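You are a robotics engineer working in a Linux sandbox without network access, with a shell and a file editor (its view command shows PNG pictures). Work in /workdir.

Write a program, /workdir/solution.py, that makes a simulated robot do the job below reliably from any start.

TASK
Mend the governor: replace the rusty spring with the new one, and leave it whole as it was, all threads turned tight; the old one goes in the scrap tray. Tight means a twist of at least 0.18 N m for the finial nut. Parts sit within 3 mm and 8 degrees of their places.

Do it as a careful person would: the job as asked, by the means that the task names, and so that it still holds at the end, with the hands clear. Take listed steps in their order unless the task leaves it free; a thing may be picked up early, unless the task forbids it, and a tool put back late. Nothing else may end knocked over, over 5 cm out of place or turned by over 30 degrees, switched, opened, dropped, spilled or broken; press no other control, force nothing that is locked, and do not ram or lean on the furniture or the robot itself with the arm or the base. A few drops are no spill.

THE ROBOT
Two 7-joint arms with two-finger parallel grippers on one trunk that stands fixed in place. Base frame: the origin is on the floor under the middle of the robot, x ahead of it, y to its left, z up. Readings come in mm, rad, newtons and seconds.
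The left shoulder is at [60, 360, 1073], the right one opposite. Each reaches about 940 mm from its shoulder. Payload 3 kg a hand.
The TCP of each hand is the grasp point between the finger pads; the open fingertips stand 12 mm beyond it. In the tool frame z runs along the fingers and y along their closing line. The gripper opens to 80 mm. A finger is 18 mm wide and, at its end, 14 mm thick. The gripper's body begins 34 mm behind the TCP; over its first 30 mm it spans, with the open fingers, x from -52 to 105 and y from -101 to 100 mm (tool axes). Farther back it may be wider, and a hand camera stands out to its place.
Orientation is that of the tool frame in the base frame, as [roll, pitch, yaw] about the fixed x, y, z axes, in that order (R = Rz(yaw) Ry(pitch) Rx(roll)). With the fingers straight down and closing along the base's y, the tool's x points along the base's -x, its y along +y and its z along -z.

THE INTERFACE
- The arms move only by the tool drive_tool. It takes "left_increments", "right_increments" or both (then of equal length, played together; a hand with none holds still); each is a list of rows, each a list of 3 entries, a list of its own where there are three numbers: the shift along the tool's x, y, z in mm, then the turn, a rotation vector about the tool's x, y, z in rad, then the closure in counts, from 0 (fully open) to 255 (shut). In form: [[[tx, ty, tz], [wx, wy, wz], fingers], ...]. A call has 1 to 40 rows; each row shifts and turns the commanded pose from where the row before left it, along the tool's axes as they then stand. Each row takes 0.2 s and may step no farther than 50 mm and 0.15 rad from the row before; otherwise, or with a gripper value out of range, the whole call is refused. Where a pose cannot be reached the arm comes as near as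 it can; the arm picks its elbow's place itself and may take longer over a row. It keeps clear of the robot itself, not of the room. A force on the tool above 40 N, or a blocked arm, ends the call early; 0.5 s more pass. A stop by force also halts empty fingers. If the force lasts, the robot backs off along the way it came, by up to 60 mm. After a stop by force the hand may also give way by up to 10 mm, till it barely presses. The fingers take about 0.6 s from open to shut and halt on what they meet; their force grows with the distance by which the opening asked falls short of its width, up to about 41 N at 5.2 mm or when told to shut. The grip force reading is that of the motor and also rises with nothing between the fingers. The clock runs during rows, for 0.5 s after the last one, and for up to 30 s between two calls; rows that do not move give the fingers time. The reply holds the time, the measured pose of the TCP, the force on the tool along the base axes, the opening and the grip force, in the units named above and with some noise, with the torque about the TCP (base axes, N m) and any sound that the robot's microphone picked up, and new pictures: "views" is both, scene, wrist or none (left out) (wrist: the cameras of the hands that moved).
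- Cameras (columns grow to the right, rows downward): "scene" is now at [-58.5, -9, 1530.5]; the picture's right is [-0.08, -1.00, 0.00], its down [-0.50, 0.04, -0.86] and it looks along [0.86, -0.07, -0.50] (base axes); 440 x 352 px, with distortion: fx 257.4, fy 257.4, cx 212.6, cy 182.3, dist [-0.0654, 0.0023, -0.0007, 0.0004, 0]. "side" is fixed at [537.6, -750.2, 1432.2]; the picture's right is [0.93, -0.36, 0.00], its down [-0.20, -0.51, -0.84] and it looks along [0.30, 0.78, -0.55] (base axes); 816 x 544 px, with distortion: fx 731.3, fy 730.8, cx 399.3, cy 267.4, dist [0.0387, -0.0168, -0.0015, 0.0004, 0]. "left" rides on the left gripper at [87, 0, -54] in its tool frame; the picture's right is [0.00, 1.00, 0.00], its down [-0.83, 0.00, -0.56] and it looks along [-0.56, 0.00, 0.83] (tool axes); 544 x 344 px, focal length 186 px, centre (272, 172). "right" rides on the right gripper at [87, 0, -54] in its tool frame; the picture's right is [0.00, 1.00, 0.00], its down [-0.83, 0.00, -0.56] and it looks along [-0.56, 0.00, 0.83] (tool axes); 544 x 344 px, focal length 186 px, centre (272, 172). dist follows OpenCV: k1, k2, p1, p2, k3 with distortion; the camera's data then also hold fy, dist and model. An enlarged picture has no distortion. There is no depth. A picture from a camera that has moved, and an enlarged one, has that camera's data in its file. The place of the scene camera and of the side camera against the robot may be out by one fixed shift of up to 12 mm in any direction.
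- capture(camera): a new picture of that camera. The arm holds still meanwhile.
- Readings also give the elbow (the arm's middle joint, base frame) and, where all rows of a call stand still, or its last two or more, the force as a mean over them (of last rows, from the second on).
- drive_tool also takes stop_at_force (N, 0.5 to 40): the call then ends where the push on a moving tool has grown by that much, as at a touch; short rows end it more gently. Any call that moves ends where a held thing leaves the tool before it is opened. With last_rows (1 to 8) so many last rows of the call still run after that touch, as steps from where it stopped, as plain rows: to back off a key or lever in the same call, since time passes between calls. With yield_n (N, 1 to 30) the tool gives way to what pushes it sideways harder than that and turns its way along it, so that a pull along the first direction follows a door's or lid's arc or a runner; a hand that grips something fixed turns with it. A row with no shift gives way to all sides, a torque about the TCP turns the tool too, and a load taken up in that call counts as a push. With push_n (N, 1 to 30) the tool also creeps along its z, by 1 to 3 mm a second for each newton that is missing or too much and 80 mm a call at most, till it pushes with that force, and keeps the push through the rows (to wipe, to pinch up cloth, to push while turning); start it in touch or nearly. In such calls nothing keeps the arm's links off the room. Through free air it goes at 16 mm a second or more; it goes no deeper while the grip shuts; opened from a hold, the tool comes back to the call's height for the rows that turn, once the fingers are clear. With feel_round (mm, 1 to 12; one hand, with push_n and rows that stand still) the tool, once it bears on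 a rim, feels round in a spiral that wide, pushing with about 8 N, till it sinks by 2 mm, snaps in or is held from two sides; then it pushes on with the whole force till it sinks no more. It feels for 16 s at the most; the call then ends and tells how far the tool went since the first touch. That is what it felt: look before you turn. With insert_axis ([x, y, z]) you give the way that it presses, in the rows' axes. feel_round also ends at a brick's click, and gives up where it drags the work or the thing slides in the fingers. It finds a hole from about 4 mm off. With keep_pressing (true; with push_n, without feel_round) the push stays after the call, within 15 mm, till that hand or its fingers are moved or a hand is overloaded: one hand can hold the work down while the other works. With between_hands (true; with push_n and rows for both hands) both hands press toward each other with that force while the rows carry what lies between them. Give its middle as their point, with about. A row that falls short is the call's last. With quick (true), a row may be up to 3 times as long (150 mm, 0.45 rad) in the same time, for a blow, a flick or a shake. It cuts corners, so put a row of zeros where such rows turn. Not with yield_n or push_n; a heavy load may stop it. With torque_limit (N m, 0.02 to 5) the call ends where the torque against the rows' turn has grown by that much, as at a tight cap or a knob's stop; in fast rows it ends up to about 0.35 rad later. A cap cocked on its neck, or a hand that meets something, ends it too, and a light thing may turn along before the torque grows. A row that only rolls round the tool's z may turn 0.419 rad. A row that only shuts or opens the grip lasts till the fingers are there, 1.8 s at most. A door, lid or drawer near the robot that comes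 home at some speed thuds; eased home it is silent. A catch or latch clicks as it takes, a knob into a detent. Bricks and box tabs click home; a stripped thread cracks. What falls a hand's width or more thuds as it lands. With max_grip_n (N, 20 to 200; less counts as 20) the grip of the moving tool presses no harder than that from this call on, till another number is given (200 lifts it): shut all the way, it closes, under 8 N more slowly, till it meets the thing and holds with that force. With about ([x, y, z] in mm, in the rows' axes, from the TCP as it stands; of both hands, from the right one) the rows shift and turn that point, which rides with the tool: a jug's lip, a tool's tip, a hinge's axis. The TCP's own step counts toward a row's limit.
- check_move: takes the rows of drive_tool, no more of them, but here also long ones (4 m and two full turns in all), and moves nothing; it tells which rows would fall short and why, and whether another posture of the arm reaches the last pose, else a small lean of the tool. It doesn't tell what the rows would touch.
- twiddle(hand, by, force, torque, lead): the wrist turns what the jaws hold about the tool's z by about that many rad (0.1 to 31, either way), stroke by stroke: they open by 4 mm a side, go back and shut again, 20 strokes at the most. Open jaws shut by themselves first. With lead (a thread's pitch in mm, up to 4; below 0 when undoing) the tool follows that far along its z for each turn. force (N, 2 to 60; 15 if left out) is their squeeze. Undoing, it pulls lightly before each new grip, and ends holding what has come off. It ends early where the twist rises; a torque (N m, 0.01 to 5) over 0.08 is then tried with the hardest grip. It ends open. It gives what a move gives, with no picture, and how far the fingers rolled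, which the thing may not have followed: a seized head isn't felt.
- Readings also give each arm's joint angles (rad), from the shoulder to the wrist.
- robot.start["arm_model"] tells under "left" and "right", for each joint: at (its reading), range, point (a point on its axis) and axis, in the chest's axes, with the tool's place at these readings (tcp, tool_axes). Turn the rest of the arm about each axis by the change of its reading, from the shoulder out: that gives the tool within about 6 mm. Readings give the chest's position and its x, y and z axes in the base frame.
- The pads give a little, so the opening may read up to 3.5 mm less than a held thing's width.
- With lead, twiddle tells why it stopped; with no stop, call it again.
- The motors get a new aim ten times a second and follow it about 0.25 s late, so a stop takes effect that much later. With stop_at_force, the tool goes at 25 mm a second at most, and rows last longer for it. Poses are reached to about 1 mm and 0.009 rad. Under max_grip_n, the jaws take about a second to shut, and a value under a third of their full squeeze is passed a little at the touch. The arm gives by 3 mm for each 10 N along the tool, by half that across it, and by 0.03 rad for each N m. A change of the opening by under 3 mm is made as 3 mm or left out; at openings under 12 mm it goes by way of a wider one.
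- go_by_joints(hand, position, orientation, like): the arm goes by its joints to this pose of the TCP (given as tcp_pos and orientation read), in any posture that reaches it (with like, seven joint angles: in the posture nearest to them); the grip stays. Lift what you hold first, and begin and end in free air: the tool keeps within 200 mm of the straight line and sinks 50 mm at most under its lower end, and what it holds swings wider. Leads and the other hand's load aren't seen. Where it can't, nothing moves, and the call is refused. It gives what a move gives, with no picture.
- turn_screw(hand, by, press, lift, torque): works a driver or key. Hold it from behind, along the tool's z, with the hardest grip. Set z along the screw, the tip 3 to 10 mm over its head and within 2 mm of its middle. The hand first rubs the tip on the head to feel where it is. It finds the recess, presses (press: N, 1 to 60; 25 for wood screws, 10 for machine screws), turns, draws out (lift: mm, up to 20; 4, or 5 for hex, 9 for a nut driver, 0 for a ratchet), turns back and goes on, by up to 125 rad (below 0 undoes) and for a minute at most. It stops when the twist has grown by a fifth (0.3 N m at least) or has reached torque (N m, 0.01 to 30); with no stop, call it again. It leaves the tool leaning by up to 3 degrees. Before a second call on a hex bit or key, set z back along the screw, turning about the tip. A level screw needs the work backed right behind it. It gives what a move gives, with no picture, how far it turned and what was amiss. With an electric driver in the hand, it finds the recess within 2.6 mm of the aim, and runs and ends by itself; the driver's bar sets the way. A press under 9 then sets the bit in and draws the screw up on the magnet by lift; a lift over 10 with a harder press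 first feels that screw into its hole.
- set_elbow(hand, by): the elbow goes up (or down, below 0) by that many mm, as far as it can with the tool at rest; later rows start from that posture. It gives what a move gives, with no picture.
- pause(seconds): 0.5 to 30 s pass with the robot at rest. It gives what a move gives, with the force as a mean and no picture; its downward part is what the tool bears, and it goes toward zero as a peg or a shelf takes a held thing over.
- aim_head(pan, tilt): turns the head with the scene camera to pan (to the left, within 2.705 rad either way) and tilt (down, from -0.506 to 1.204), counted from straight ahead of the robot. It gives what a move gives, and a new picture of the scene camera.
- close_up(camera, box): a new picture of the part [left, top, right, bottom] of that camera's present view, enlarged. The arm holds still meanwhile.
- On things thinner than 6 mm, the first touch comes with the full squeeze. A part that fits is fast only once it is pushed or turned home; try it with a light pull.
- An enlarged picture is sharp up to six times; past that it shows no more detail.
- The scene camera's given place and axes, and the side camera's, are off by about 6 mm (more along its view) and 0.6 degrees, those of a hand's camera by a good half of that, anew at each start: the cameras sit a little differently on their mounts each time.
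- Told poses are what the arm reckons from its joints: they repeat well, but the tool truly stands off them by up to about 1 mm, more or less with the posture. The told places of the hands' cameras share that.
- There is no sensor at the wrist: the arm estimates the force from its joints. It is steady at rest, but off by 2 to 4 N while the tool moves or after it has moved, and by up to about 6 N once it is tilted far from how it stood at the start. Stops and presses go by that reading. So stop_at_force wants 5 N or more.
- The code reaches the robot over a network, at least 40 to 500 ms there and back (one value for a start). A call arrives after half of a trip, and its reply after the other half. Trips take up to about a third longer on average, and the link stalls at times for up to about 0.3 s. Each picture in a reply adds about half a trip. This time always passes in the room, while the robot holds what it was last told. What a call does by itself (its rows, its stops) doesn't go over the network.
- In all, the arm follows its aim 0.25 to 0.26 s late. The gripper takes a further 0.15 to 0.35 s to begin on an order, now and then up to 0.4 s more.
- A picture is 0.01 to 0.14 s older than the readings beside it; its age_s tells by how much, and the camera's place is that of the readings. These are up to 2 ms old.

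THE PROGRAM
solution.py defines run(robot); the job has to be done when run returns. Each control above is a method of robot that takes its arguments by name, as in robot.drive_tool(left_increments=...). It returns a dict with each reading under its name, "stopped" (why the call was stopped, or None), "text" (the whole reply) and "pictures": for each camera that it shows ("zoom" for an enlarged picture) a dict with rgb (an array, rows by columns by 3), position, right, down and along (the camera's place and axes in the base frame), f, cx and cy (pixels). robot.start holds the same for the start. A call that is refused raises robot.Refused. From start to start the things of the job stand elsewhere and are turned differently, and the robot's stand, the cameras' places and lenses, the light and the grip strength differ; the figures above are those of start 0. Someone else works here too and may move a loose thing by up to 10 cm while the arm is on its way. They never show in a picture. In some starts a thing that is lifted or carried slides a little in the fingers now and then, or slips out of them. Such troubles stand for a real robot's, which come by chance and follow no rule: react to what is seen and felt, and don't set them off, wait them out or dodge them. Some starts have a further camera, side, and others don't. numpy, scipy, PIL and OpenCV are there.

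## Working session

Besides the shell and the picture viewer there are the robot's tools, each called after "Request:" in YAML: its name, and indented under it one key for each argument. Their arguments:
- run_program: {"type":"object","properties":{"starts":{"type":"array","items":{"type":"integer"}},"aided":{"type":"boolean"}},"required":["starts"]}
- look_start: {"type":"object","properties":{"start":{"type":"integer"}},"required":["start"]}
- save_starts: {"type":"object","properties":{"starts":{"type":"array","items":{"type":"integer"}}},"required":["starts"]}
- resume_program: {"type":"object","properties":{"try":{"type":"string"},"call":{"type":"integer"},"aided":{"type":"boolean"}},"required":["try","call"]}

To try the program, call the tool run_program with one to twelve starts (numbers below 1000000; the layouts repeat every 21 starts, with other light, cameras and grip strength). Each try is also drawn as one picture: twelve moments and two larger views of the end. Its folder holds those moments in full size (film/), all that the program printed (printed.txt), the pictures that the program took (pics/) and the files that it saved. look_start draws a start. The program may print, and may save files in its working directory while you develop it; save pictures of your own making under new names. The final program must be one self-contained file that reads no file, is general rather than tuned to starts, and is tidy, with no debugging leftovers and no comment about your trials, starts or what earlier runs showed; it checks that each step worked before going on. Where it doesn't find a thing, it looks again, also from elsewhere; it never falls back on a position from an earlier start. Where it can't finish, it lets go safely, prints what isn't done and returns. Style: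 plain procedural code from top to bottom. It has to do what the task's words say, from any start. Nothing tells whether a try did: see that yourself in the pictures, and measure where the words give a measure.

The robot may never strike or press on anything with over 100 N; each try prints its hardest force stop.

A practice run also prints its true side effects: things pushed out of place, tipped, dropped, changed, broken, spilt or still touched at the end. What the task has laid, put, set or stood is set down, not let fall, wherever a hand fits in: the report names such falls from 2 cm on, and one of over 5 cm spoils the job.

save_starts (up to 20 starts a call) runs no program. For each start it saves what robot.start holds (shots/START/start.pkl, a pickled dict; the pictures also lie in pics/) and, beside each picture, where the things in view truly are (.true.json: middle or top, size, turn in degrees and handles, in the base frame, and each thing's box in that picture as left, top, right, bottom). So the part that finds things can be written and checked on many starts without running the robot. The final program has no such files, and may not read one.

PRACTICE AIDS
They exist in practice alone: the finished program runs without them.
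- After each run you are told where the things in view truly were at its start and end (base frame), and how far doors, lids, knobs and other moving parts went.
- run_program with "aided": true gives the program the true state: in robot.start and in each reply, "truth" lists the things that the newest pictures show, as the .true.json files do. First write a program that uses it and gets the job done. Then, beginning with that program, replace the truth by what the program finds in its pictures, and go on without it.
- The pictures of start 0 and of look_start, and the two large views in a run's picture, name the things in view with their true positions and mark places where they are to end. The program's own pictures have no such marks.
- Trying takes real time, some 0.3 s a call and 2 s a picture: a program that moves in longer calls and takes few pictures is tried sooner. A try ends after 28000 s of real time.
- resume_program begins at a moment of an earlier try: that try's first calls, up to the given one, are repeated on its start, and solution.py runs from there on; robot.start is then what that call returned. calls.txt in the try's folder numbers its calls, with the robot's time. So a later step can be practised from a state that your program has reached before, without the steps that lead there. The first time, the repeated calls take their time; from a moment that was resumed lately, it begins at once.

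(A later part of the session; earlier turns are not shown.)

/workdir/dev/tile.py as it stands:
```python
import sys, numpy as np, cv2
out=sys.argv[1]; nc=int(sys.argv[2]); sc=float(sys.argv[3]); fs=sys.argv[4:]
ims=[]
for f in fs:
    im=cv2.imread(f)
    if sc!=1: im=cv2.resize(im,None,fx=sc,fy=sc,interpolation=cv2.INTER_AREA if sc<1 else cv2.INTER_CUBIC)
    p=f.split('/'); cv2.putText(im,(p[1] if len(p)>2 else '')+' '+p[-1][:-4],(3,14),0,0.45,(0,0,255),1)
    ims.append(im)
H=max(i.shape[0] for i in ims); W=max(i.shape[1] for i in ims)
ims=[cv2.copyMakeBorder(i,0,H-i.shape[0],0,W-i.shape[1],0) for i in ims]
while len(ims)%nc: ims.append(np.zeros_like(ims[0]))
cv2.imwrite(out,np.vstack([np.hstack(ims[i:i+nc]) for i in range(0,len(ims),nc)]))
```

View /workdir/runs/025_start4/film.png

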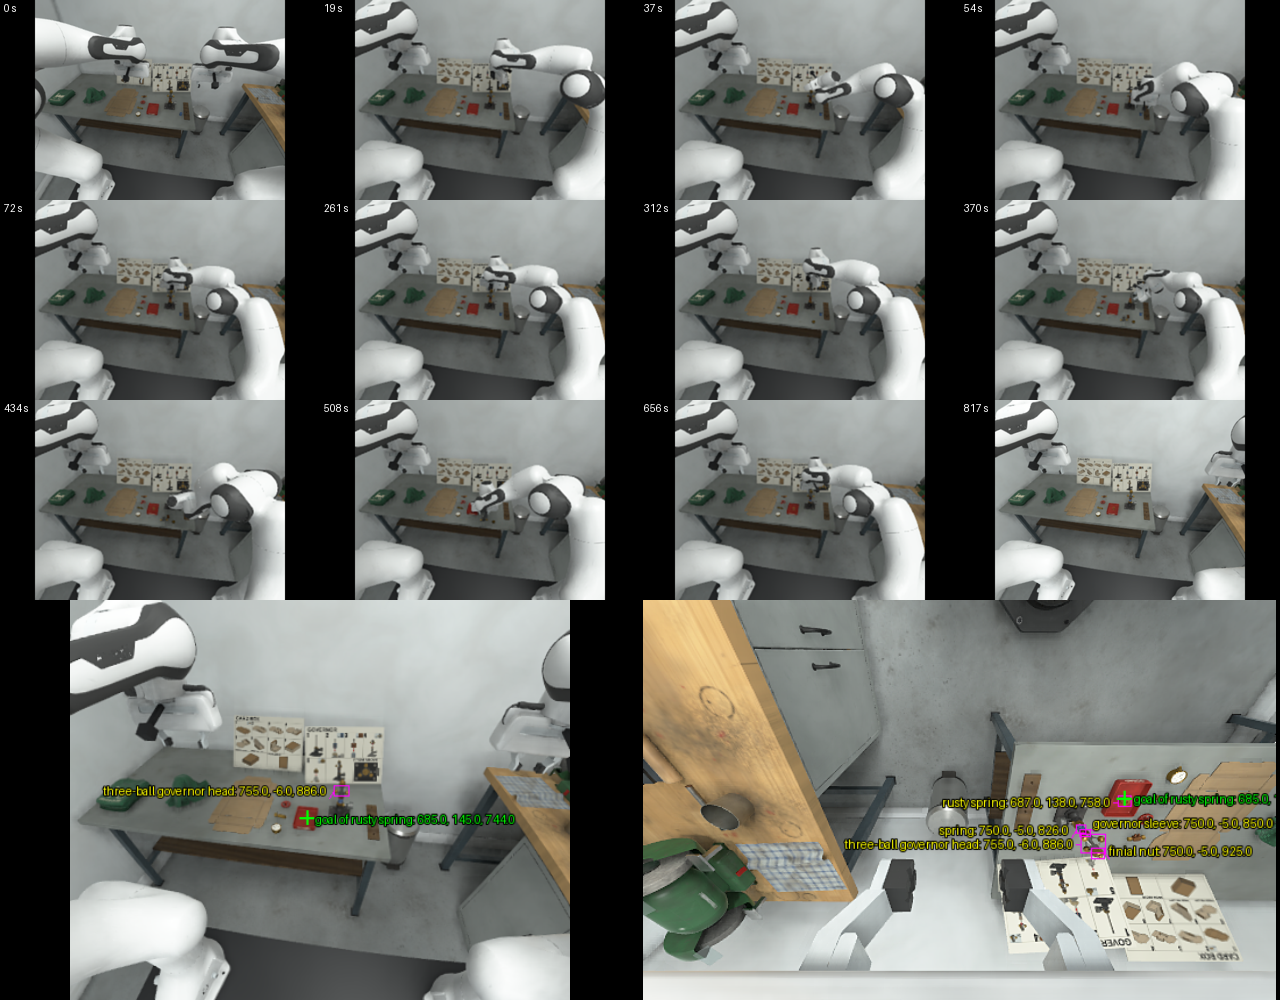

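Request:
run_program:
  starts: [0,1,2,3,6,8,10,12,17,18,19,20]
  aided: true

```text
start 0: the program ran to its end; ended at 425 s after 132 calls; force stops 1, the hardest at 40 N; side effects: none; picture: runs/026_start0/film.png
truly, at the start (base frame, mm): spring middle [866.0, -128.0, 751.0], turned -88.0 degrees; governor sleeve middle [800.0, -155.0, 850.0], turned -90.0 degrees; three-ball governor head middle [805.0, -155.0, 886.0], turned -90.0 degrees; finial nut middle [800.0, -155.0, 925.0], turned -90.0 degrees; rusty spring middle [800.0, -155.0, 826.0], turned -90.0 degrees; scrap tray top [735.0, -5.0, 744.0], turned -90.0 degrees; pressure gauge middle [650.0, 114.0, 749.0], turned -82.0 degrees; brown card box right front ear middle [680.0, 202.0, 741.0], turned to -0.0 degrees (shut 90.0, open 0.0); brown card box inner wall middle [633.0, 315.0, 741.0], turned to 0.0 degrees (shut 90.0, open 0.0)
truly, at the end (base frame, mm): spring middle [866.0, -128.0, 751.0], turned -88.0 degrees; governor sleeve middle [638.0, -234.0, 750.0], turned -88.0 degrees; three-ball governor head middle [678.0, -137.0, 766.0], turned -90.0 degrees; finial nut middle [710.0, -235.0, 753.0], turned 112.0 degrees; rusty spring middle [736.0, -11.0, 758.0], turned 11.0 degrees; scrap tray top [735.0, -5.0, 744.0], turned -90.0 degrees
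truly, parts that move: brown card box right front ear turns from 90 (shut) to 0 (open) degrees: -0 at the start, -0 to -0 on the way, -0 at the end; brown card box inner wall turns from 90 (shut) to 0 (open) degrees: 0 at the start, 0 to 0 on the way, 0 at the end; brown card box right side turns from 90 (shut) to 0 (open) degrees: 0 at the start, 0 to 0 on the way, 0 at the end; brown card box right back ear turns from 90 (shut) to 0 (open) degrees: 0 at the start, 0 to 0 on the way, 0 at the end; brown card box right lid wing turns from 90 (shut) to 0 (open) degrees: 0 at the start, 0 to 0 on the way, 0 at the end; brown card box front wall turns from 90 (shut) to 0 (open) degrees: -0 at the start, -0 to -0 on the way, -0 at the end
Stopped: neither hand finds a way to the new spring. Not done: new spring to the spindle, sleeve to the spindle, head to the spindle, nut to the spindle

start 1: the program ran to its end; ended at 737 s after 363 calls; force stops 0; side effects: none; picture: runs/026_start1/film.png
truly, at the start (base frame, mm): spring middle [498.0, 6.0, 754.0], turned -159.0 degrees; governor sleeve middle [495.0, -100.0, 850.0], turned -180.0 degrees; three-ball governor head middle [495.0, -105.0, 886.0], turned -180.0 degrees; finial nut middle [495.0, -100.0, 925.0], turned -180.0 degrees; rusty spring middle [495.0, -100.0, 826.0], turned -180.0 degrees; scrap tray top [645.0, -35.0, 744.0], turned -180.0 degrees; leaflet middle [488.0, -432.0, 873.0], turned -178.0 degrees; scrap tray middle [645.0, -35.0, 752.0], turned -180.0 degrees
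truly, at the end (base frame, mm): spring middle [495.0, -100.0, 826.0], turned -167.0 degrees; governor sleeve middle [495.0, -100.0, 850.0], turned -31.0 degrees; three-ball governor head middle [495.0, -105.0, 886.0], turned 179.0 degrees; finial nut middle [670.0, -316.0, 749.0], turned -15.0 degrees; rusty spring middle [636.0, -32.0, 758.0], turned -4.0 degrees; scrap tray top [645.0, -35.0, 744.0], turned 180.0 degrees
truly, parts that move: brown card box right side turns from 90 (shut) to 0 (open) degrees: 0 at the start, 0 to 0 on the way, 0 at the end; brown card box right back ear turns from 90 (shut) to 0 (open) degrees: 0 at the start, 0 to 0 on the way, 0 at the end; brown card box right front ear turns from 90 (shut) to 0 (open) degrees: -0 at the start, -0 to -0 on the way, -0 at the end; brown card box right lid wing turns from 90 (shut) to 0 (open) degrees: 0 at the start, 0 to 0 on the way, 0 at the end; brown card box front wall turns from 90 (shut) to 0 (open) degrees: -0 at the start, -0 to -0 on the way, -0 at the end; brown card box wall top turns from 90 (shut) to 0 (open) degrees: -0 at the start, -0 to -0 on the way, -0 at the end; brown card box inner wall turns from 90 (shut) to 0 (open) degrees: 0 at the start, 0 to 0 on the way, 0 at the end
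Stopped: the nut is nowhere to be seen. Not done: nut to the spindle

start 2: the program ran to its end; ended at 807 s after 262 calls; force stops 0; side effects: none; picture: runs/026_start2/film.png
truly, at the start (base frame, mm): spring middle [413.0, -196.0, 754.0], turned 47.0 degrees; governor sleeve middle [495.0, -150.0, 850.0], turned -180.0 degrees; three-ball governor head middle [495.0, -155.0, 886.0], turned -180.0 degrees; finial nut middle [495.0, -150.0, 925.0], turned -180.0 degrees; rusty spring middle [495.0, -150.0, 826.0], turned -180.0 degrees; scrap tray top [645.0, -85.0, 744.0], turned -180.0 degrees; leaflet middle [502.0, -423.0, 873.0], turned -177.0 degrees
truly, at the end (base frame, mm): spring middle [495.0, -150.0, 826.0], turned -26.0 degrees; governor sleeve middle [495.0, -150.0, 850.0], turned -152.0 degrees; three-ball governor head middle [495.0, -155.0, 886.0], turned 179.0 degrees; finial nut middle [495.0, -150.0, 925.0], turned 107.0 degrees; rusty spring middle [641.0, -83.0, 758.0], turned -81.0 degrees; scrap tray top [645.0, -85.0, 744.0], turned 180.0 degrees
truly, parts that move: brown card box right side turns from 90 (shut) to 0 (open) degrees: 0 at the start, 0 to 0 on the way, 0 at the end; brown card box right back ear turns from 90 (shut) to 0 (open) degrees: 0 at the start, 0 to 0 on the way, 0 at the end; brown card box right front ear turns from 90 (shut) to 0 (open) degrees: -0 at the start, -0 to -0 on the way, -0 at the end; brown card box right lid wing turns from 90 (shut) to 0 (open) degrees: 0 at the start, 0 to 0 on the way, 0 at the end
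The governor is mended.

start 3: the program ran to its end; ended at 204 s after 119 calls; force stops 0; side effects: none; picture: runs/026_start3/film.png
truly, at the start (base frame, mm): spring middle [606.0, -161.0, 751.0], turned 32.0 degrees; governor sleeve middle [545.0, -100.0, 850.0], turned -180.0 degrees; three-ball governor head middle [545.0, -105.0, 886.0], turned -180.0 degrees; finial nut middle [545.0, -100.0, 925.0], turned -180.0 degrees; rusty spring middle [545.0, -100.0, 826.0], turned -180.0 degrees; scrap tray top [551.0, 23.0, 744.0], turned 48.0 degrees; leaflet middle [551.0, -426.0, 873.0], turned -177.0 degrees; scrap tray middle [551.0, 23.0, 752.0], turned 48.0 degrees
truly, at the end (base frame, mm): spring middle [606.0, -161.0, 751.0], turned 32.0 degrees; governor sleeve middle [545.0, -100.0, 850.0], turned -180.0 degrees; three-ball governor head middle [545.0, -105.0, 886.0], turned -180.0 degrees; finial nut middle [545.0, -100.0, 925.0], turned -180.0 degrees; rusty spring middle [545.0, -100.0, 826.0], turned -180.0 degrees; scrap tray top [551.0, 23.0, 744.0], turned 48.0 degrees
truly, parts that move: brown card box right side turns from 90 (shut) to 0 (open) degrees: 0 at the start, 0 to 0 on the way, 0 at the end; brown card box right back ear turns from 90 (shut) to 0 (open) degrees: 0 at the start, 0 to 0 on the way, 0 at the end; brown card box right front ear turns from 90 (shut) to 0 (open) degrees: -0 at the start, -0 to -0 on the way, -0 at the end; brown card box right lid wing turns from 90 (shut) to 0 (open) degrees: 0 at the start, 0 to 0 on the way, 0 at the end
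Stopped: the new spring is nowhere to be seen. Not done: nut to the bench, head to the bench, sleeve to the bench, rusty spring to the tray, new spring to the spindle, sleeve to the spindle, head to the spindle, nut to the spindle

start 6: the program ran to its end; ended at 687 s after 297 calls; force stops 0; side effects: none; picture: runs/026_start6/film.png
truly, at the start (base frame, mm): spring middle [473.0, 2.0, 754.0], turned -69.0 degrees; governor sleeve middle [545.0, -50.0, 850.0], turned -180.0 degrees; three-ball governor head middle [545.0, -55.0, 886.0], turned -180.0 degrees; finial nut middle [545.0, -50.0, 925.0], turned -180.0 degrees; rusty spring middle [545.0, -50.0, 826.0], turned -180.0 degrees; scrap tray top [695.0, 15.0, 744.0], turned -180.0 degrees; leaflet middle [546.0, -268.0, 873.0], turned -179.0 degrees
truly, at the end (base frame, mm): spring middle [545.0, -50.0, 826.0], turned -92.0 degrees; governor sleeve middle [664.0, 143.0, 750.0], turned -21.0 degrees; three-ball governor head middle [541.0, 143.0, 766.0], turned -160.0 degrees; finial nut middle [454.0, -116.0, 753.0], turned 68.0 degrees; rusty spring middle [691.0, 16.0, 758.0], turned -43.0 degrees; scrap tray top [695.0, 15.0, 744.0], turned 180.0 degrees
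truly, parts that move: brown card box right side turns from 90 (shut) to 0 (open) degrees: 0 at the start, 0 to 0 on the way, 0 at the end; brown card box right back ear turns from 90 (shut) to 0 (open) degrees: 0 at the start, 0 to 0 on the way, 0 at the end; brown card box right front ear turns from 90 (shut) to 0 (open) degrees: -0 at the start, -0 to -0 on the way, -0 at the end; brown card box right lid wing turns from 90 (shut) to 0 (open) degrees: 0 at the start, 0 to 0 on the way, 0 at the end; brown card box inner wall turns from 90 (shut) to 0 (open) degrees: 0 at the start, 0 to 0 on the way, 0 at the end
Stopped: the sleeve is nowhere to be seen. Not done: sleeve to the spindle, head to the spindle, nut to the spindle

start 8: the program ran to its end; ended at 752 s after 261 calls; force stops 0; side effects: none; picture: runs/026_start8/film.png
truly, at the start (base frame, mm): spring middle [695.0, -99.0, 754.0], turned -64.0 degrees; governor sleeve middle [750.0, -5.0, 850.0], turned -90.0 degrees; three-ball governor head middle [755.0, -5.0, 886.0], turned -90.0 degrees; finial nut middle [750.0, -5.0, 925.0], turned -90.0 degrees; rusty spring middle [750.0, -5.0, 826.0], turned -90.0 degrees; scrap tray top [685.0, 145.0, 744.0], turned -90.0 degrees; pressure gauge middle [600.0, 264.0, 749.0], turned -82.0 degrees; steam whistle middle [691.0, 263.0, 749.0], turned -100.0 degrees; brown card box right front ear middle [630.0, 352.0, 741.0], turned to -0.0 degrees (shut 90.0, open 0.0)
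truly, at the end (base frame, mm): spring middle [750.0, -6.0, 826.0], turned -75.0 degrees; governor sleeve middle [750.0, -5.0, 850.0], turned -60.0 degrees; three-ball governor head middle [755.0, -5.0, 886.0], turned -91.0 degrees; finial nut middle [750.0, -5.0, 925.0], turned 129.0 degrees; rusty spring middle [686.0, 136.0, 758.0], turned -92.0 degrees; scrap tray top [685.0, 145.0, 744.0], turned -90.0 degrees
truly, parts that move: brown card box right front ear turns from 90 (shut) to 0 (open) degrees: -0 at the start, -0 to -0 on the way, -0 at the end; brown card box right side turns from 90 (shut) to 0 (open) degrees: 0 at the start, 0 to 0 on the way, 0 at the end; brown card box right back ear turns from 90 (shut) to 0 (open) degrees: 0 at the start, 0 to 0 on the way, 0 at the end; brown card box right lid wing turns from 90 (shut) to 0 (open) degrees: 0 at the start, 0 to 0 on the way, 0 at the end
The governor is mended.

start 10: the program ran to its end; ended at 901 s after 300 calls; force stops 0; side effects: none; picture: runs/026_start10/film.png
truly, at the start (base frame, mm): spring middle [459.0, -171.0, 754.0], turned -156.0 degrees; governor sleeve middle [545.0, -100.0, 850.0], turned -180.0 degrees; three-ball governor head middle [545.0, -105.0, 886.0], turned -180.0 degrees; finial nut middle [545.0, -100.0, 925.0], turned -180.0 degrees; rusty spring middle [545.0, -100.0, 826.0], turned -180.0 degrees; scrap tray top [577.0, 3.0, 744.0], turned -95.0 degrees; leaflet middle [546.0, -339.0, 873.0], turned -178.0 degrees; scrap tray middle [577.0, 3.0, 752.0], turned -95.0 degrees
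truly, at the end (base frame, mm): spring middle [545.0, -100.0, 826.0], turned 1.0 degrees; governor sleeve middle [545.0, -100.0, 850.0], turned 118.0 degrees; three-ball governor head middle [544.0, -105.0, 886.0], turned 175.0 degrees; finial nut middle [545.0, -100.0, 925.0], turned -46.0 degrees; rusty spring middle [576.0, 10.0, 758.0], turned -91.0 degrees; scrap tray top [577.0, 3.0, 744.0], turned -95.0 degrees
truly, parts that move: brown card box right side turns from 90 (shut) to 0 (open) degrees: 0 at the start, 0 to 0 on the way, 0 at the end; brown card box right back ear turns from 90 (shut) to 0 (open) degrees: 0 at the start, 0 to 0 on the way, 0 at the end; brown card box right front ear turns from 90 (shut) to 0 (open) degrees: -0 at the start, -0 to -0 on the way, -0 at the end; brown card box right lid wing turns from 90 (shut) to 0 (open) degrees: 0 at the start, 0 to 0 on the way, 0 at the end
The nut is not in the fingers.
The governor is mended.

start 12: the program ran to its end; ended at 731 s after 225 calls; force stops 0; side effects: none; picture: runs/026_start12/film.png
truly, at the start (base frame, mm): spring middle [681.0, -125.0, 762.0], turned -176.0 degrees; governor sleeve middle [750.0, -5.0, 850.0], turned -90.0 degrees; three-ball governor head middle [755.0, -5.0, 886.0], turned -90.0 degrees; finial nut middle [750.0, -5.0, 925.0], turned -90.0 degrees; rusty spring middle [750.0, -5.0, 826.0], turned -90.0 degrees; scrap tray top [685.0, 145.0, 744.0], turned -90.0 degrees
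truly, at the end (base frame, mm): spring middle [750.0, -6.0, 826.0], turned -116.0 degrees; governor sleeve middle [750.0, -5.0, 850.0], turned -41.0 degrees; three-ball governor head middle [755.0, -5.0, 886.0], turned -90.0 degrees; finial nut middle [750.0, -5.0, 925.0], turned -19.0 degrees; rusty spring middle [686.0, 138.0, 758.0], turned -49.0 degrees; scrap tray top [685.0, 145.0, 744.0], turned -90.0 degrees
truly, parts that move: brown card box right side turns from 90 (shut) to 0 (open) degrees: 0 at the start, 0 to 0 on the way, 0 at the end; brown card box right front ear turns from 90 (shut) to 0 (open) degrees: -0 at the start, -0 to -0 on the way, -0 at the end; brown card box right back ear turns from 90 (shut) to 0 (open) degrees: 0 at the start, 0 to 0 on the way, 0 at the end; brown card box right lid wing turns from 90 (shut) to 0 (open) degrees: 0 at the start, 0 to 0 on the way, 0 at the end; brown card box front wall turns from 90 (shut) to 0 (open) degrees: -0 at the start, -0 to -0 on the way, -0 at the end; brown card box wall top turns from 90 (shut) to 0 (open) degrees: -0 at the start, -0 to -0 on the way, -0 at the end
The head is not in the fingers.
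The governor is mended.

start 17: the program ran to its end; ended at 691 s after 220 calls; force stops 0; side effects: none; picture: runs/026_start17/film.png
truly, at the start (base frame, mm): spring middle [649.0, -130.0, 754.0], turned 32.0 degrees; governor sleeve middle [545.0, -100.0, 850.0], turned -180.0 degrees; three-ball governor head middle [545.0, -105.0, 886.0], turned -180.0 degrees; finial nut middle [545.0, -100.0, 925.0], turned -180.0 degrees; rusty spring middle [545.0, -100.0, 826.0], turned -180.0 degrees; scrap tray top [577.0, 4.0, 744.0], turned -98.0 degrees; leaflet middle [556.0, -355.0, 873.0], turned 178.0 degrees; peg board middle [390.0, -65.0, 750.0], turned -180.0 degrees
truly, at the end (base frame, mm): spring middle [545.0, -100.0, 826.0], turned 34.0 degrees; governor sleeve middle [545.0, -100.0, 850.0], turned -32.0 degrees; three-ball governor head middle [545.0, -105.0, 886.0], turned 178.0 degrees; finial nut middle [545.0, -100.0, 925.0], turned 114.0 degrees; rusty spring middle [577.0, 10.0, 758.0], turned -130.0 degrees; scrap tray top [577.0, 4.0, 744.0], turned -98.0 degrees
truly, parts that move: brown card box right side turns from 90 (shut) to 0 (open) degrees: 0 at the start, 0 to 0 on the way, 0 at the end; brown card box right back ear turns from 90 (shut) to 0 (open) degrees: 0 at the start, 0 to 0 on the way, 0 at the end; brown card box right front ear turns from 90 (shut) to 0 (open) degrees: -0 at the start, -0 to -0 on the way, -0 at the end; brown card box right lid wing turns from 90 (shut) to 0 (open) degrees: 0 at the start, 0 to 0 on the way, 0 at the end
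The governor is mended.

start 18: the program ran to its end; ended at 594 s after 196 calls; force stops 0; side effects: none; picture: runs/026_start18/film.png
truly, at the start (base frame, mm): spring middle [738.0, 29.0, 762.0], turned 31.0 degrees; governor sleeve middle [750.0, -5.0, 850.0], turned -90.0 degrees; three-ball governor head middle [755.0, -5.0, 886.0], turned -90.0 degrees; finial nut middle [750.0, -5.0, 925.0], turned -90.0 degrees; rusty spring middle [750.0, -5.0, 826.0], turned -90.0 degrees; scrap tray top [615.0, -8.0, 744.0], turned -165.0 degrees; pressure gauge middle [600.0, 264.0, 749.0], turned -82.0 degrees; steam whistle middle [691.0, 263.0, 749.0], turned -100.0 degrees; brown card box right front ear middle [630.0, 352.0, 741.0], turned to -0.0 degrees (shut 90.0, open 0.0); brown card box right side middle [720.0, 352.0, 741.0], turned to 0.0 degrees (shut 90.0, open 0.0); red handwheel middle [775.0, 260.0, 749.0], turned -90.0 degrees
truly, at the end (base frame, mm): spring middle [738.0, 29.0, 762.0], turned 31.0 degrees; governor sleeve middle [750.0, -5.0, 850.0], turned -90.0 degrees; three-ball governor head middle [755.0, -5.0, 886.0], turned -90.0 degrees; finial nut middle [540.0, 21.0, 749.0], turned 1.0 degrees; rusty spring middle [750.0, -5.0, 826.0], turned -90.0 degrees; scrap tray top [616.0, -11.0, 744.0], turned -164.0 degrees
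truly, parts that move: brown card box right front ear turns from 90 (shut) to 0 (open) degrees: -0 at the start, -0 to -0 on the way, -0 at the end; brown card box right side turns from 90 (shut) to 0 (open) degrees: 0 at the start, 0 to 0 on the way, 0 at the end; brown card box right back ear turns from 90 (shut) to 0 (open) degrees: 0 at the start, 0 to 0 on the way, 0 at the end; brown card box wall top turns from 90 (shut) to 0 (open) degrees: -0 at the start, -0 to -0 on the way, -0 at the end; brown card box inner wall turns from 90 (shut) to 0 (open) degrees: 0 at the start, 0 to 0 on the way, 0 at the end; brown card box front wall turns from 90 (shut) to 0 (open) degrees: -0 at the start, -0 to -0 on the way, -0 at the end
The nut is not in the fingers.
Stopped: the nut is nowhere to be seen. Not done: nut to the bench, head to the bench, sleeve to the bench, rusty spring to the tray, new spring to the spindle, sleeve to the spindle, head to the spindle, nut to the spindle

start 19: the program ran to its end; ended at 478 s after 196 calls; force stops 0; side effects: none; picture: runs/026_start19/film.png
truly, at the start (base frame, mm): spring middle [562.0, -50.0, 754.0], turned 109.0 degrees; governor sleeve middle [750.0, -5.0, 850.0], turned -90.0 degrees; three-ball governor head middle [755.0, -5.0, 886.0], turned -90.0 degrees; finial nut middle [750.0, -5.0, 925.0], turned -90.0 degrees; rusty spring middle [750.0, -5.0, 826.0], turned -90.0 degrees; scrap tray top [685.0, 145.0, 744.0], turned -90.0 degrees; pressure gauge middle [600.0, 264.0, 749.0], turned -82.0 degrees; brown card box right front ear middle [630.0, 352.0, 741.0], turned to -0.0 degrees (shut 90.0, open 0.0); steam whistle middle [691.0, 263.0, 749.0], turned -100.0 degrees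; brown card box right side middle [720.0, 352.0, 741.0], turned to 0.0 degrees (shut 90.0, open 0.0); brown card box wall top middle [607.0, 465.0, 741.0], turned to -0.0 degrees (shut 90.0, open 0.0); brown card box inner wall middle [583.0, 465.0, 741.0], turned to 0.0 degrees (shut 90.0, open 0.0); brown card box front wall middle [632.0, 465.0, 741.0], turned to -0.0 degrees (shut 90.0, open 0.0); red handwheel middle [775.0, 260.0, 749.0], turned -90.0 degrees; brown card box middle [720.0, 465.0, 741.0], turned -90.0 degrees; scrap tray middle [685.0, 145.0, 752.0], turned -90.0 degrees
truly, at the end (base frame, mm): spring middle [562.0, -50.0, 754.0], turned 109.0 degrees; governor sleeve middle [750.0, -5.0, 850.0], turned -90.0 degrees; three-ball governor head middle [642.0, -4.0, 758.0], turned 25.0 degrees; finial nut middle [636.0, 36.0, 753.0], turned -29.0 degrees; rusty spring middle [750.0, -5.0, 826.0], turned -90.0 degrees; scrap tray top [685.0, 145.0, 744.0], turned -90.0 degrees
truly, parts that move: brown card box right front ear turns from 90 (shut) to 0 (open) degrees: -0 at the start, -0 to -0 on the way, -0 at the end; brown card box right side turns from 90 (shut) to 0 (open) degrees: 0 at the start, 0 to 0 on the way, 0 at the end; brown card box wall top turns from 90 (shut) to 0 (open) degrees: -0 at the start, -0 to -0 on the way, -0 at the end; brown card box inner wall turns from 90 (shut) to 0 (open) degrees: 0 at the start, 0 to 0 on the way, 0 at the end; brown card box front wall turns from 90 (shut) to 0 (open) degrees: -0 at the start, -0 to -0 on the way, -0 at the end; brown card box right back ear turns from 90 (shut) to 0 (open) degrees: 0 at the start, 0 to 0 on the way, 0 at the end
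The head is not in the fingers.
Stopped: the head is nowhere to be seen. Not done: head to the bench, sleeve to the bench, rusty spring to the tray, new spring to the spindle, sleeve to the spindle, head to the spindle, nut to the spindle

start 20: the program ran to its end; ended at 792 s after 219 calls; force stops 0; side effects: none; picture: runs/026_start20/film.png
truly, at the start (base frame, mm): spring middle [659.0, 31.0, 762.0], turned 94.0 degrees; governor sleeve middle [750.0, 195.0, 850.0], turned -90.0 degrees; three-ball governor head middle [755.0, 195.0, 886.0], turned -90.0 degrees; finial nut middle [750.0, 195.0, 925.0], turned -90.0 degrees; rusty spring middle [750.0, 195.0, 826.0], turned -90.0 degrees; scrap tray top [639.0, 171.0, 744.0], turned 98.0 degrees; peg board middle [693.0, 50.0, 750.0], turned -89.0 degrees
truly, at the end (base frame, mm): spring middle [750.0, 195.0, 826.0], turned 138.0 degrees; governor sleeve middle [750.0, 195.0, 850.0], turned -94.0 degrees; three-ball governor head middle [756.0, 194.0, 886.0], turned -95.0 degrees; finial nut middle [750.0, 195.0, 925.0], turned 54.0 degrees; rusty spring middle [636.0, 165.0, 758.0], turned 83.0 degrees; scrap tray top [639.0, 171.0, 744.0], turned 98.0 degrees
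truly, parts that move: brown card box right side turns from 90 (shut) to 0 (open) degrees: 0 at the start, 0 to 0 on the way, 0 at the end; brown card box right front ear turns from 90 (shut) to 0 (open) degrees: -0 at the start, -0 to -0 on the way, -0 at the end; brown card box right back ear turns from 90 (shut) to 0 (open) degrees: 0 at the start, 0 to 0 on the way, 0 at the end; brown card box right lid wing turns from 90 (shut) to 0 (open) degrees: 0 at the start, 0 to 0 on the way, 0 at the end; brown card box inner wall turns from 90 (shut) to 0 (open) degrees: 0 at the start, 0 to 0 on the way, 0 at the end
The governor is mended.
```

```bash
cd /workdir; cat > dev/show.sh <<'E'
#!/bin/bash
# show.sh run from_pattern n : compact log
sed -e 's/the commanded pose now lies on the row.s line, as far along as the tool got//' -e "s/{'hand': '[a-z]*', /{/" -e 's/ q \[[^]]*\]//' -e 's/ cpu [0-9.]*$//' -e 's/stopped in row/row/' /workdir/runs/$1/log.txt | awk -v a="$2" -v b="$3" '{n=$0; sub(/^ *[0-9.]+ #/,"",n); n=n+0; if (n>=a && n<=b) print}' | cut -c1-${4:-220}
E
chmod +x dev/show.sh; for s in 10 12 18 19 1; do echo "== $s"; grep -n "left the tool\|heard\|sound" runs/026_start$s/log.txt | cut -c1-330; done; echo; dev/show.sh 026_start18 55 200 | head -50
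```

```text
== 10
126: 558.4 #227          > drive_tool {} tcp [454.5   1.9 789. ] w 0.0 F [-0.5 -1.1 -0.8] | stopped in row 1 (left hand): the held thing left the tool 
== 12
26: 317.7 # 77        > drive_tool {'stop_at_force': 15} tcp [749.4  -5.2 949.4] w 0.0 F [ 0.6  0.6 -1.9] | stopped in row 4 (left hand): the held thing left the tool 
== 18
21: 335.4 # 67          > drive_tool {'stop_at_force': 6} tcp [709.1 -94.9 766.8] w 16.1 F [ 0.  -0.9  2.6] | stopped in row 4 (right hand): the held thing left the tool 
24: 362.6 # 82        > drive_tool {} tcp [609.3 118.  936.5] w 0.0 F [ 1.1  0.5 -2. ] | heard: thud stopped in row 23 (right hand): the held thing left the tool 
== 19
31: 303.9 # 85          > drive_tool {} tcp [632.7 -76.5 896.4] w 0.0 F [ 0.4 -0.1  1.6] | heard: thud stopped in row 9 (right hand): the held thing left the tool 
== 1
119: 528.5 #224          > twiddle {'hand': 'left', 'by': 12.5, 'force': 22, 'lead': 1.25, 'torque': 0.25} tcp [ 495.2 -101.5  932.7] w 7.4 F [-0.6  0.9 -1. ] | heard: thud fingers rolled: 4.014 strokes: 2 stopped: the grip shut on nothing 

 213.1 # 55        > twiddle {'by': -12.5, 'force': 22, 'lead': -1.25} tcp [750.1  -5.1 930.5] w 41.4 F [-1.2  1.   0.1] | fingers rolled: -12.497 strokes: 5 
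 277.1 # 57        > twiddle {'by': -12.5, 'force': 22, 'lead': -1.25} tcp [750.2  -5.1 933.6] w 41.4 F [ 0.  -0.9 -1.6] | fingers rolled: -12.497 strokes: 5 
 323.4 # 59        > twiddle {'by': -12.5, 'force': 22, 'lead': -1.25} tcp [749.1  -5.3 939.8] w 26.0 F [ 0.3  1.  -2.5] | fingers rolled: -8.378 strokes: 5 stopped: it has come off its thread and is still held 
 326.0 # 61      = pick held nut tcp [749.2  -5.3 950.6] tilt 0 head 48 w 26.0
 326.0 # 61    set_down nut
 326.0 # 61      carry
 331.8 # 65          fit4 nut found 0.30 mid [709.4 -95.5 782.7] tilt 0.4 moved [ 1.   0.4 -1.4] | err [ 0.4  0.5 -0.3] true tilt 0 yaw -57.0
 333.7 # 66        = carry goal [708.4 -95.6 740.5] tcp [709.  -94.9 784.7] tilt 0 head 20 w 26.0
 333.7 # 66      lower
 335.4 # 67          > drive_tool {'stop_at_force': 6} tcp [709.1 -94.9 766.8] w 16.1 F [ 0.  -0.9  2.6] | row 4 (right hand): the held thing left the tool 
 335.4 # 67        = lower 12.3
 335.4 # 67    find nut
 362.6 # 82        > drive_tool {} tcp [609.3 118.  936.5] w 0.0 F [ 1.1  0.5 -2. ] | heard: thud row 23 (right hand): the held thing left the tool 
 362.6 # 82        travel failed to [584.6 167.1 904.5] dump 2 tcp [609.3 118.  936.5] tilt 0 head -81 w 0.0
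 376.9 # 88        fit5 nut found 0.22 mid [692.2 279.6 749.8] tilt 120.0 moved [ 1.8  6.2 -6.7] | err [152.2 258.6   0.8] true tilt 132 yaw 1.0
 376.9 # 88        fit6 nut found 0.19 mid [691.8 279.3 751.1] tilt 120.0 moved [-0.4 -0.3  0. ] | err [151.8 258.3   2.1] true tilt 132 yaw 1.0
 388.7 # 94        fit7 nut found 0.26 mid [691.3 247.4 752.2] tilt 120.0 moved [ 6.9  1.  -4.4] | err [151.3 226.4   3.2] true tilt 132 yaw 1.0
 388.7 # 94        fit8 nut found 0.22 mid [691.1 248.  751.1] tilt 120.0 moved [-0.2  0.6  0. ] | err [151.1 227.    2.1] true tilt 132 yaw 1.0
 399.6 # 98        > set_elbow {'by': 19.57587700217846} tcp [562.1 185.9 844.3] w 0.0 F [-0.5  1.2 -1.9] |  [ 294.  -174.9 1206.1]
 406.2 #101        fit9 nut found 0.16 mid [609.8 250.6 748.9] tilt 90.0 moved [ 0.4 13.2 -7.6] | err [ 69.8 229.6  -0.1] true tilt 132 yaw 1.0
 406.2 #101        fit10 nut found 0.10 mid [609.6 248.7 753.8] tilt 90.0 moved [-0.2 -1.9  0. ] | err [ 69.6 227.7   4.8] true tilt 132 yaw 1.0
 437.5 #119        fit11 nut found 0.50 mid [540.7  20.4 751.8] tilt 120.0 moved [ 0.3  5.  -4.8] | err [ 0.7 -0.6  2.8] true tilt 132 yaw 1.0
 437.5 #119        fit12 nut found 0.47 mid [540.6  20.8 751.1] tilt 120.0 moved [-0.1  0.3  0. ] | err [ 0.6 -0.2  2.1] true tilt 132 yaw 1.0
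 450.0 #125        fit13 nut found 0.22 mid [692.8 277.1 750.1] tilt 90.0 moved [ 2.4  3.7 -6.4] | err [152.8 256.1   1.1] true tilt 132 yaw 1.0
 450.0 #125        fit14 nut found 0.11 mid [692.1 277.9 753.8] tilt 90.0 moved [-0.6  0.8  0. ] | err [152.1 256.9   4.8] true tilt 132 yaw 1.0
 466.2 #131        fit15 nut found 0.12 mid [612.4 245.6 756.1] tilt 90.0 moved [-3.   5.2 -0.5] | err [ 72.4 224.6   7.1] true tilt 132 yaw 1.0
 466.2 #131        fit16 nut found 0.09 mid [613.1 246.1 753.8] tilt 90.0 moved [0.8 0.5 0. ] | err [ 73.1 225.1   4.8] true tilt 132 yaw 1.0
 497.3 #149        fit17 nut found 0.45 mid [540.3  21.1 751.2] tilt 120.0 moved [-0.1  5.7 -5.4] | err [0.3 0.1 2.2] true tilt 132 yaw 1.0
 497.3 #149        fit18 nut found 0.46 mid [540.3  21.1 751.1] tilt 120.0 moved [0.  0.1 0. ] | err [0.3 0.1 2.1] true tilt 132 yaw 1.0
 510.0 #155        fit19 nut found 0.22 mid [687.3 277.7 748. ] tilt 90.0 moved [-0.   7.3 -8.5] | err [147.3 256.7  -1. ] true tilt 132 yaw 1.0
 510.0 #155        fit20 nut found 0.15 mid [684.  275.8 753.8] tilt 90.0 moved [-3.3 -2.   0. ] | err [144.  254.8   4.8] true tilt 132 yaw 1.0
 518.0 #159        > set_elbow {'by': 20.701185809395383} tcp [627.2 -83.2 984.9] w 0.0 F [ 0.2  1.3 -0.9] |  [ 199.  -229.9 1338. ]
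 521.3 #162        fit21 nut found 0.13 mid [765.5 -14.2 752.3] tilt 120.0 moved [ 3.2  3.4 -4.3] | err [225.5 -35.2   3.3] true tilt 132 yaw 1.0
 521.3 #162        fit22 nut found 0.13 mid [766.4 -14.3 751.1] tilt 120.0 moved [ 0.9 -0.1  0. ] | err [226.4 -35.3   2.1] true tilt 132 yaw 1.0
 552.1 #180        fit23 nut found 0.44 mid [540.6  20.5 752.2] tilt 120.0 moved [-2.7  8.1 -4.4] | err [ 0.6 -0.5  3.2] true tilt 132 yaw 1.0
 552.1 #180        fit24 nut found 0.42 mid [540.2  21.1 751.1] tilt 120.0 moved [-0.5  0.6  0. ] | err [0.2 0.1 2.1] true tilt 132 yaw 1.0
 554.6 #181        > set_elbow {'by': 9.125693524688813} tcp [544.5  12.5 844.3] w 0.0 F [ 0.5  1.3 -1.6] |  [ 208.9 -183.  1304. ]
 566.2 #187        fit25 nut found 0.21 mid [687.3 277.8 748. ] tilt 90.0 moved [-0.   7.4 -8.6] | err [147.3 256.8  -1. ] true tilt 132 yaw 1.0
 566.2 #187        fit26 nut found 0.14 mid [684.  275.8 753.8] tilt 90.0 moved [-3.4 -2.   0. ] | err [144.  254.8   4.8] true tilt 132 yaw 1.0
 582.0 #193        fit27 nut found 0.13 mid [610.2 244.5 756.8] tilt 90.0 moved [3.8 7.1 0.2] | err [ 70.2 223.5   7.8] true tilt 132 yaw 1.0
 582.0 #193        fit28 nut found 0.09 mid [610.5 245.9 753.8] tilt 90.0 moved [0.3 1.4 0. ] | err [ 70.5 224.9   4.8] true tilt 132 yaw 1.0
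 584.6 #194    > set_elbow {'by': 21.580672129350205} tcp [559.2 186.2 844.1] w 0.0 F [ 0.7  0.9 -0.9] |  [ 228.  -115.2 1209.1]
 593.6 #196    elbow out [ -43.  -526.1 1335.1]
```

```bash
cd /workdir && echo == 10; dev/show.sh 026_start10 218 262 200; echo == 12; dev/show.sh 026_start12 68 100 200; echo == 19; dev/show.sh 026_start19 76 125 200; echo == 1;  dev/show.sh 026_start1 205 260 200
```

```text
== 10
 550.9 #221        fit26 nut found 0.99 mid [454.7   1.6 753.2] tilt 0.1 moved [-0.1  0.2  0. ] | err [-0.3 -0.4  0.2] true tilt 0 yaw -22.0
 557.1 #225      = pick held nut tcp [454.2   1.9 784.1] tilt 0 head -101 w 26.4
 557.1 #225    put_on_spindle nut
 557.1 #225      carry
 558.4 #227          > drive_tool {} tcp [454.5   1.9 789. ] w 0.0 F [-0.5 -1.1 -0.8] | row 1 (left hand): the held thing left the tool 
 558.4 #227          travel failed to [544.7 -99.4 950. ] dump 2 tcp [454.5   1.9 789. ] tilt 0 head -101 w 0.0
 558.4 #227        = carry None tcp [454.5   1.9 789. ] tilt 0 head -101 w 0.0
 558.4 #227    find nut
 585.0 #248        fit27 nut found 1.00 mid [459.    1.5 753.3] tilt 0.0 moved [-1.4  2.2 -3. ] | err [-1.   0.5  0.3] true tilt 0 yaw -14.0
 585.0 #248        fit28 nut found 1.00 mid [459.    1.5 753.3] tilt 0.0 moved [0. 0. 0.] | err [-1.   0.5  0.3] true tilt 0 yaw -14.0
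 585.0 #248    pick nut 0
 589.8 #253        fit29 nut found 1.00 mid [458.9   1.5 753.3] tilt 0.0 moved [-0.1 -0.   0. ] | err [-1.1  0.5  0.3] true tilt 0 yaw -14.0
 596.6 #257      = pick held nut tcp [458.3   1.5 783.9] tilt 0 head 129 w 25.7
 596.6 #257    put_on_spindle nut
 596.6 #257      carry
 601.3 #261          fit30 nut found 0.20 mid [ 545.4 -101.   948.6] tilt 0.2 moved [ 0.  -0.2  0.1] | err [-0.6  1.   3.6] true tilt 33 yaw -43.0
 602.4 #262        = carry goal [544.4 -99.8 912.3] tcp [ 544.3 -100.1  950.6] tilt 0 head 100 w 25.7
 602.4 #262      lower
== 12
 304.0 # 69        fit5 nut found 0.95 mid [661.1  37.5 752.7] tilt 0.2 moved [ 0.9 -0.6  0.1] | err [ 0.1  0.5 -0.3] true tilt 0 yaw -19.0
 304.0 # 69  bring head bench
 304.0 # 69    pick head 0
 317.7 # 77        > drive_tool {'stop_at_force': 15} tcp [749.4  -5.2 949.4] w 0.0 F [ 0.6  0.6 -1.9] | row 4 (left hand): the held thing left the tool 
 317.7 # 77      = pick held None tcp [749.4  -5.2 949.4] tilt 0 head 180 w 0.0
 317.7 # 77    find head
 328.0 # 83        fit6 head found 0.92 mid [749.8  -4.3 886.7] tilt 0.0 moved [-0.1  0.4  0.3] | err [-5.2  0.7  0.7] true tilt 0 yaw -89.0
 328.0 # 83    pick head 0
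 343.0 # 90      = pick held head tcp [749.7  -4.1 988.8] tilt 0 head 61 w 23.2
 343.0 # 90    set_down head
 343.0 # 90      carry
 348.6 # 94          fit7 head found 0.36 mid [577.   25.6 796. ] tilt 0.3 moved [-0.1 -0.2 -0.6] | err [-5.  -0.4  0. ] true tilt 1 yaw -88.0
 350.4 # 95        = carry goal [575.9  25.3 740.3] tcp [575.8  25.7 823.1] tilt 0 head 60 w 23.2
 350.4 # 95      lower
 352.8 # 96          > drive_tool {'stop_at_force': 6} tcp [575.7  25.7 793. ] w 23.2 F [ 0.7  0.8 -0.4] | row 6 (left hand): touch;  
 352.8 # 96        = lower 0.0
 355.9 # 99        fit8 head found 0.94 mid [575.2  25.6 766.3] tilt 0.1 moved [-0.5 -0.  -0. ] | err [-4.8  0.6  0.3] true tilt 0 yaw -88.0
 355.9 # 99  bring sleeve bench
 355.9 # 99    pick sleeve 0
== 19
 301.0 # 83      = pick held head tcp [749.9  -6.2 989.2] tilt 0 head -60 w 23.2
 301.0 # 83    set_down head
 301.0 # 83      carry
 303.9 # 85          > drive_tool {} tcp [632.7 -76.5 896.4] w 0.0 F [ 0.4 -0.1  1.6] | heard: thud row 9 (right hand): the held thing left the tool 
 303.9 # 85          travel failed to [600.3 -96.  823.8] dump 2 tcp [632.7 -76.5 896.4] tilt 0 head -60 w 0.0
 303.9 # 85        = carry None tcp [632.7 -76.5 896.4] tilt 0 head -60 w 0.0
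 303.9 # 85    find head
 318.1 # 97        fit8 head found 0.00 mid [744.1 324.3 769.4] tilt 0.0 moved [0. 0. 0.] | err [102.1 328.3  11.4] true tilt 111 yaw 25.0
 332.3 #103        fit9 head found 0.19 mid [682.6 260.4 772.6] tilt 70.0 moved [-4.6  2.2  3.2] | err [ 40.6 264.4  14.6] true tilt 111 yaw 25.0
 344.9 #111        fit10 head found 0.13 mid [ 791.1 -159.4  773. ] tilt 0.0 moved [-4.1 -3.7  3.6] | err [ 149.1 -155.4   15. ] true tilt 111 yaw 25.0
 361.0 #123        fit11 head found 0.00 mid [741.1 324.3 769.4] tilt 0.0 moved [0. 0. 0.] | err [ 99.1 328.3  11.4] true tilt 111 yaw 25.0
== 1
 482.2 #205          > drive_tool {'stop_at_force': 6} tcp [495.8 -98.9 913. ] w 23.3 F [ 0.5  0.6 -1.9] | row 14 (left hand): touch;  
 482.2 #205        = lower 0.3
 484.9 #208        fit23 head found 0.94 mid [495.  -99.1 885.8] tilt 0.2 moved [-0.2  0.1 -0.2] | err [ 0.   5.9 -0.2] true tilt 0 yaw 179.0
 484.9 #208  bring nut spindle
 484.9 #208    pick nut 0
 491.4 #213        fit24 nut found 0.98 mid [429.   -9.7 753. ] tilt 0.1 moved [-0.1  0.1  0. ] | err [-1.   0.3 -0. ] true tilt 0 yaw -177.0
 498.1 #217      = pick held nut tcp [429.1  -9.4 783.5] tilt 0 head 150 w 26.0
 498.1 #217    put_on_spindle nut
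 498.1 #217      carry
 502.7 #221          fit25 nut found 0.97 mid [495.1 -99.7 948.7] tilt 1.2 moved [ 0.1 -0.1  0.7] | err [-0.9  0.3 -0.3] true tilt 0 yaw 173.0
 503.8 #222        = carry goal [494.9 -99.2 911.7] tcp [495.5 -99.8 949.4] tilt 1 head 140 w 26.0
 503.8 #222      lower
 505.6 #223          > drive_tool {'stop_at_force': 6} tcp [ 494.9 -100.1  932.2] w 26.0 F [ 0.9  0.5 -5. ] | row 4 (left hand): touch;  
 505.6 #223        = lower 0.8
 505.6 #223      tighten
 528.5 #224          > twiddle {'by': 12.5, 'force': 22, 'lead': 1.25, 'torque': 0.25} tcp [ 495.2 -101.5  932.7] w 7.4 F [-0.6  0.9 -1. ] | heard: thud fingers rolled: 4.014 strokes: 2 stopped: the g
 534.0 #226        = tighten False
 536.9 #229        fit26 nut found 0.01 mid [ 494.2 -101.7  934.3] tilt 1.9 moved [-0.  -0.   0.9] | err [-175.8  214.3  185.3] true tilt 131 yaw -15.0
 536.9 #229    find nut
 543.9 #235        fit27 nut found 0.07 mid [494.9 -99.2 921. ] tilt 0.0 moved [-0.1 -0.  -3.8] | err [-175.1  216.8  172. ] true tilt 131 yaw -15.0
 567.7 #253        fit28 nut found 0.18 mid [761.  -41.7 751. ] tilt 120.0 moved [-0.9 -5.6 -4.7] | err [ 91.  274.3   2. ] true tilt 131 yaw -15.0
 567.7 #253        fit29 nut found 0.18 mid [761.3 -41.4 750.3] tilt 120.0 moved [0.2 0.3 0. ] | err [ 91.3 274.6   1.3] true tilt 131 yaw -15.0
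 576.0 #259        fit30 nut found 0.11 mid [739.9  36.6 754. ] tilt 90.0 moved [ 2.  -2.2 -1.7] | err [ 69.9 352.6   5. ] true tilt 131 yaw -15.0
 576.0 #259        fit31 nut found 0.08 mid [740.4  36.5 753. ] tilt 90.0 moved [ 0.5 -0.   0. ] | err [ 70.4 352.5   4. ] true tilt 131 yaw -15.0
```

```bash
cd /workdir && for d in runs/026_start* runs/025_start4; do echo "$(basename $d) $(grep -B2 ' tighten$' $d/log.txt | head -2 | sed -e 's/.*tcp/tcp/' -e 's/|.*//' -e 's/.*= lower/lower/' | tr '\n' ' ') $(grep -A1 ' tighten$' $d/log.txt | sed -n 2p | sed -e 's/.*tcp/tcp/')"; done | grep tcp | cut -c1-230; ls runs/026_start1/film; sed -n 220,228p runs/026_start1/calls.txt; python dev/tile.py v/a.png 3 0.8 runs/026_start1/fit2[4567].jpg runs/026_start10/fit30.jpg runs/026_start18/fit04.jpg runs/026_start18/fit12.jpg runs/026_start12/fit07.jpg
```

```text
026_start1 tcp [ 494.9 -100.1  932.2] w 26.0 F [ 0.9  0.5 -5. ]  lower 0.8 cpu 0.0  tcp [ 495.2 -101.5  932.7] w 7.4 F [-0.6  0.9 -1. ] | heard: thud fingers rolled: 4.014 strokes: 2 stopped: the grip shut on nothing 
026_start10 tcp [ 545.  -101.5  935.8] w 25.7 F [ 0.8 -1.5  0.5]  lower 0.3 cpu 0.0  tcp [544.9 -99.4 933.7] w 41.2 F [-1.9 -0.5  0. ] | fingers rolled: 12.497 strokes: 6 
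026_start12 tcp [749.8  -4.8 933.5] w 25.5 F [1.4 1.  0.1]  lower -0.5 cpu 0.0  tcp [750.5  -4.8 932.1] w 39.9 F [ 0.4  0.7 -0.5] | fingers rolled: 12.497 strokes: 5 
026_start17 tcp [ 544.5 -100.9  934.5] w 25.6 F [ 1.1  0.7 -0.2]  lower 0.2 cpu 0.0  tcp [ 544.3 -100.   934. ] w 41.2 F [ 1.7  1.4 -0.6] | fingers rolled: 12.497 strokes: 5 
026_start2 tcp [ 495.6 -149.7  933.4] w 25.7 F [ 0.2 -2.7 -0.1]  lower -0.3 cpu 0.0  tcp [ 495.3 -150.1  930.7] w 41.0 F [ 0.8 -2.6 -0.1] | fingers rolled: 12.497 strokes: 5 
026_start20 tcp [750.  194.6 933.9] w 25.8 F [-0.2  1.2  2.1]  lower 0.4 cpu 0.0  tcp [750.6 194.5 931.6] w 41.2 F [-0.9  1.6  1.5] | fingers rolled: 12.497 strokes: 5 
026_start8 tcp [749.8  -4.5 933.2] w 26.1 F [ 0.1 -1.2  1.8]  lower -0.6 cpu 0.0  tcp [750.6  -6.4 930.3] w 41.6 F [ 0.6 -1.2  0.4] | fingers rolled: 12.497 strokes: 5 
025_start4 tcp [749.7  -5.1 931.6] w 26.1 F [-0.2 -0.6  3.2]  lower 0.2 cpu 0.0  tcp [748.8  -5.5 929.9] w 41.0 F [ 0.5 -1.8  0.1] | fingers rolled: 12.497 strokes: 6 
00_0s.png
01_17s.png
02_34s.png
03_51s.png
04_185s.png
05_279s.png
06_326s.png
07_392s.png
08_462s.png
09_557s.png
10_656s.png
11_737s.png
220 502.7 s drive_tool
221 502.8 s close_up
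222 503.8 s drive_tool
223 505.6 s drive_tool
224 528.5 s twiddle
225 529.4 s drive_tool
226 534.0 s drive_tool
227 535.4 s drive_tool
228 536.9 s drive_tool
```

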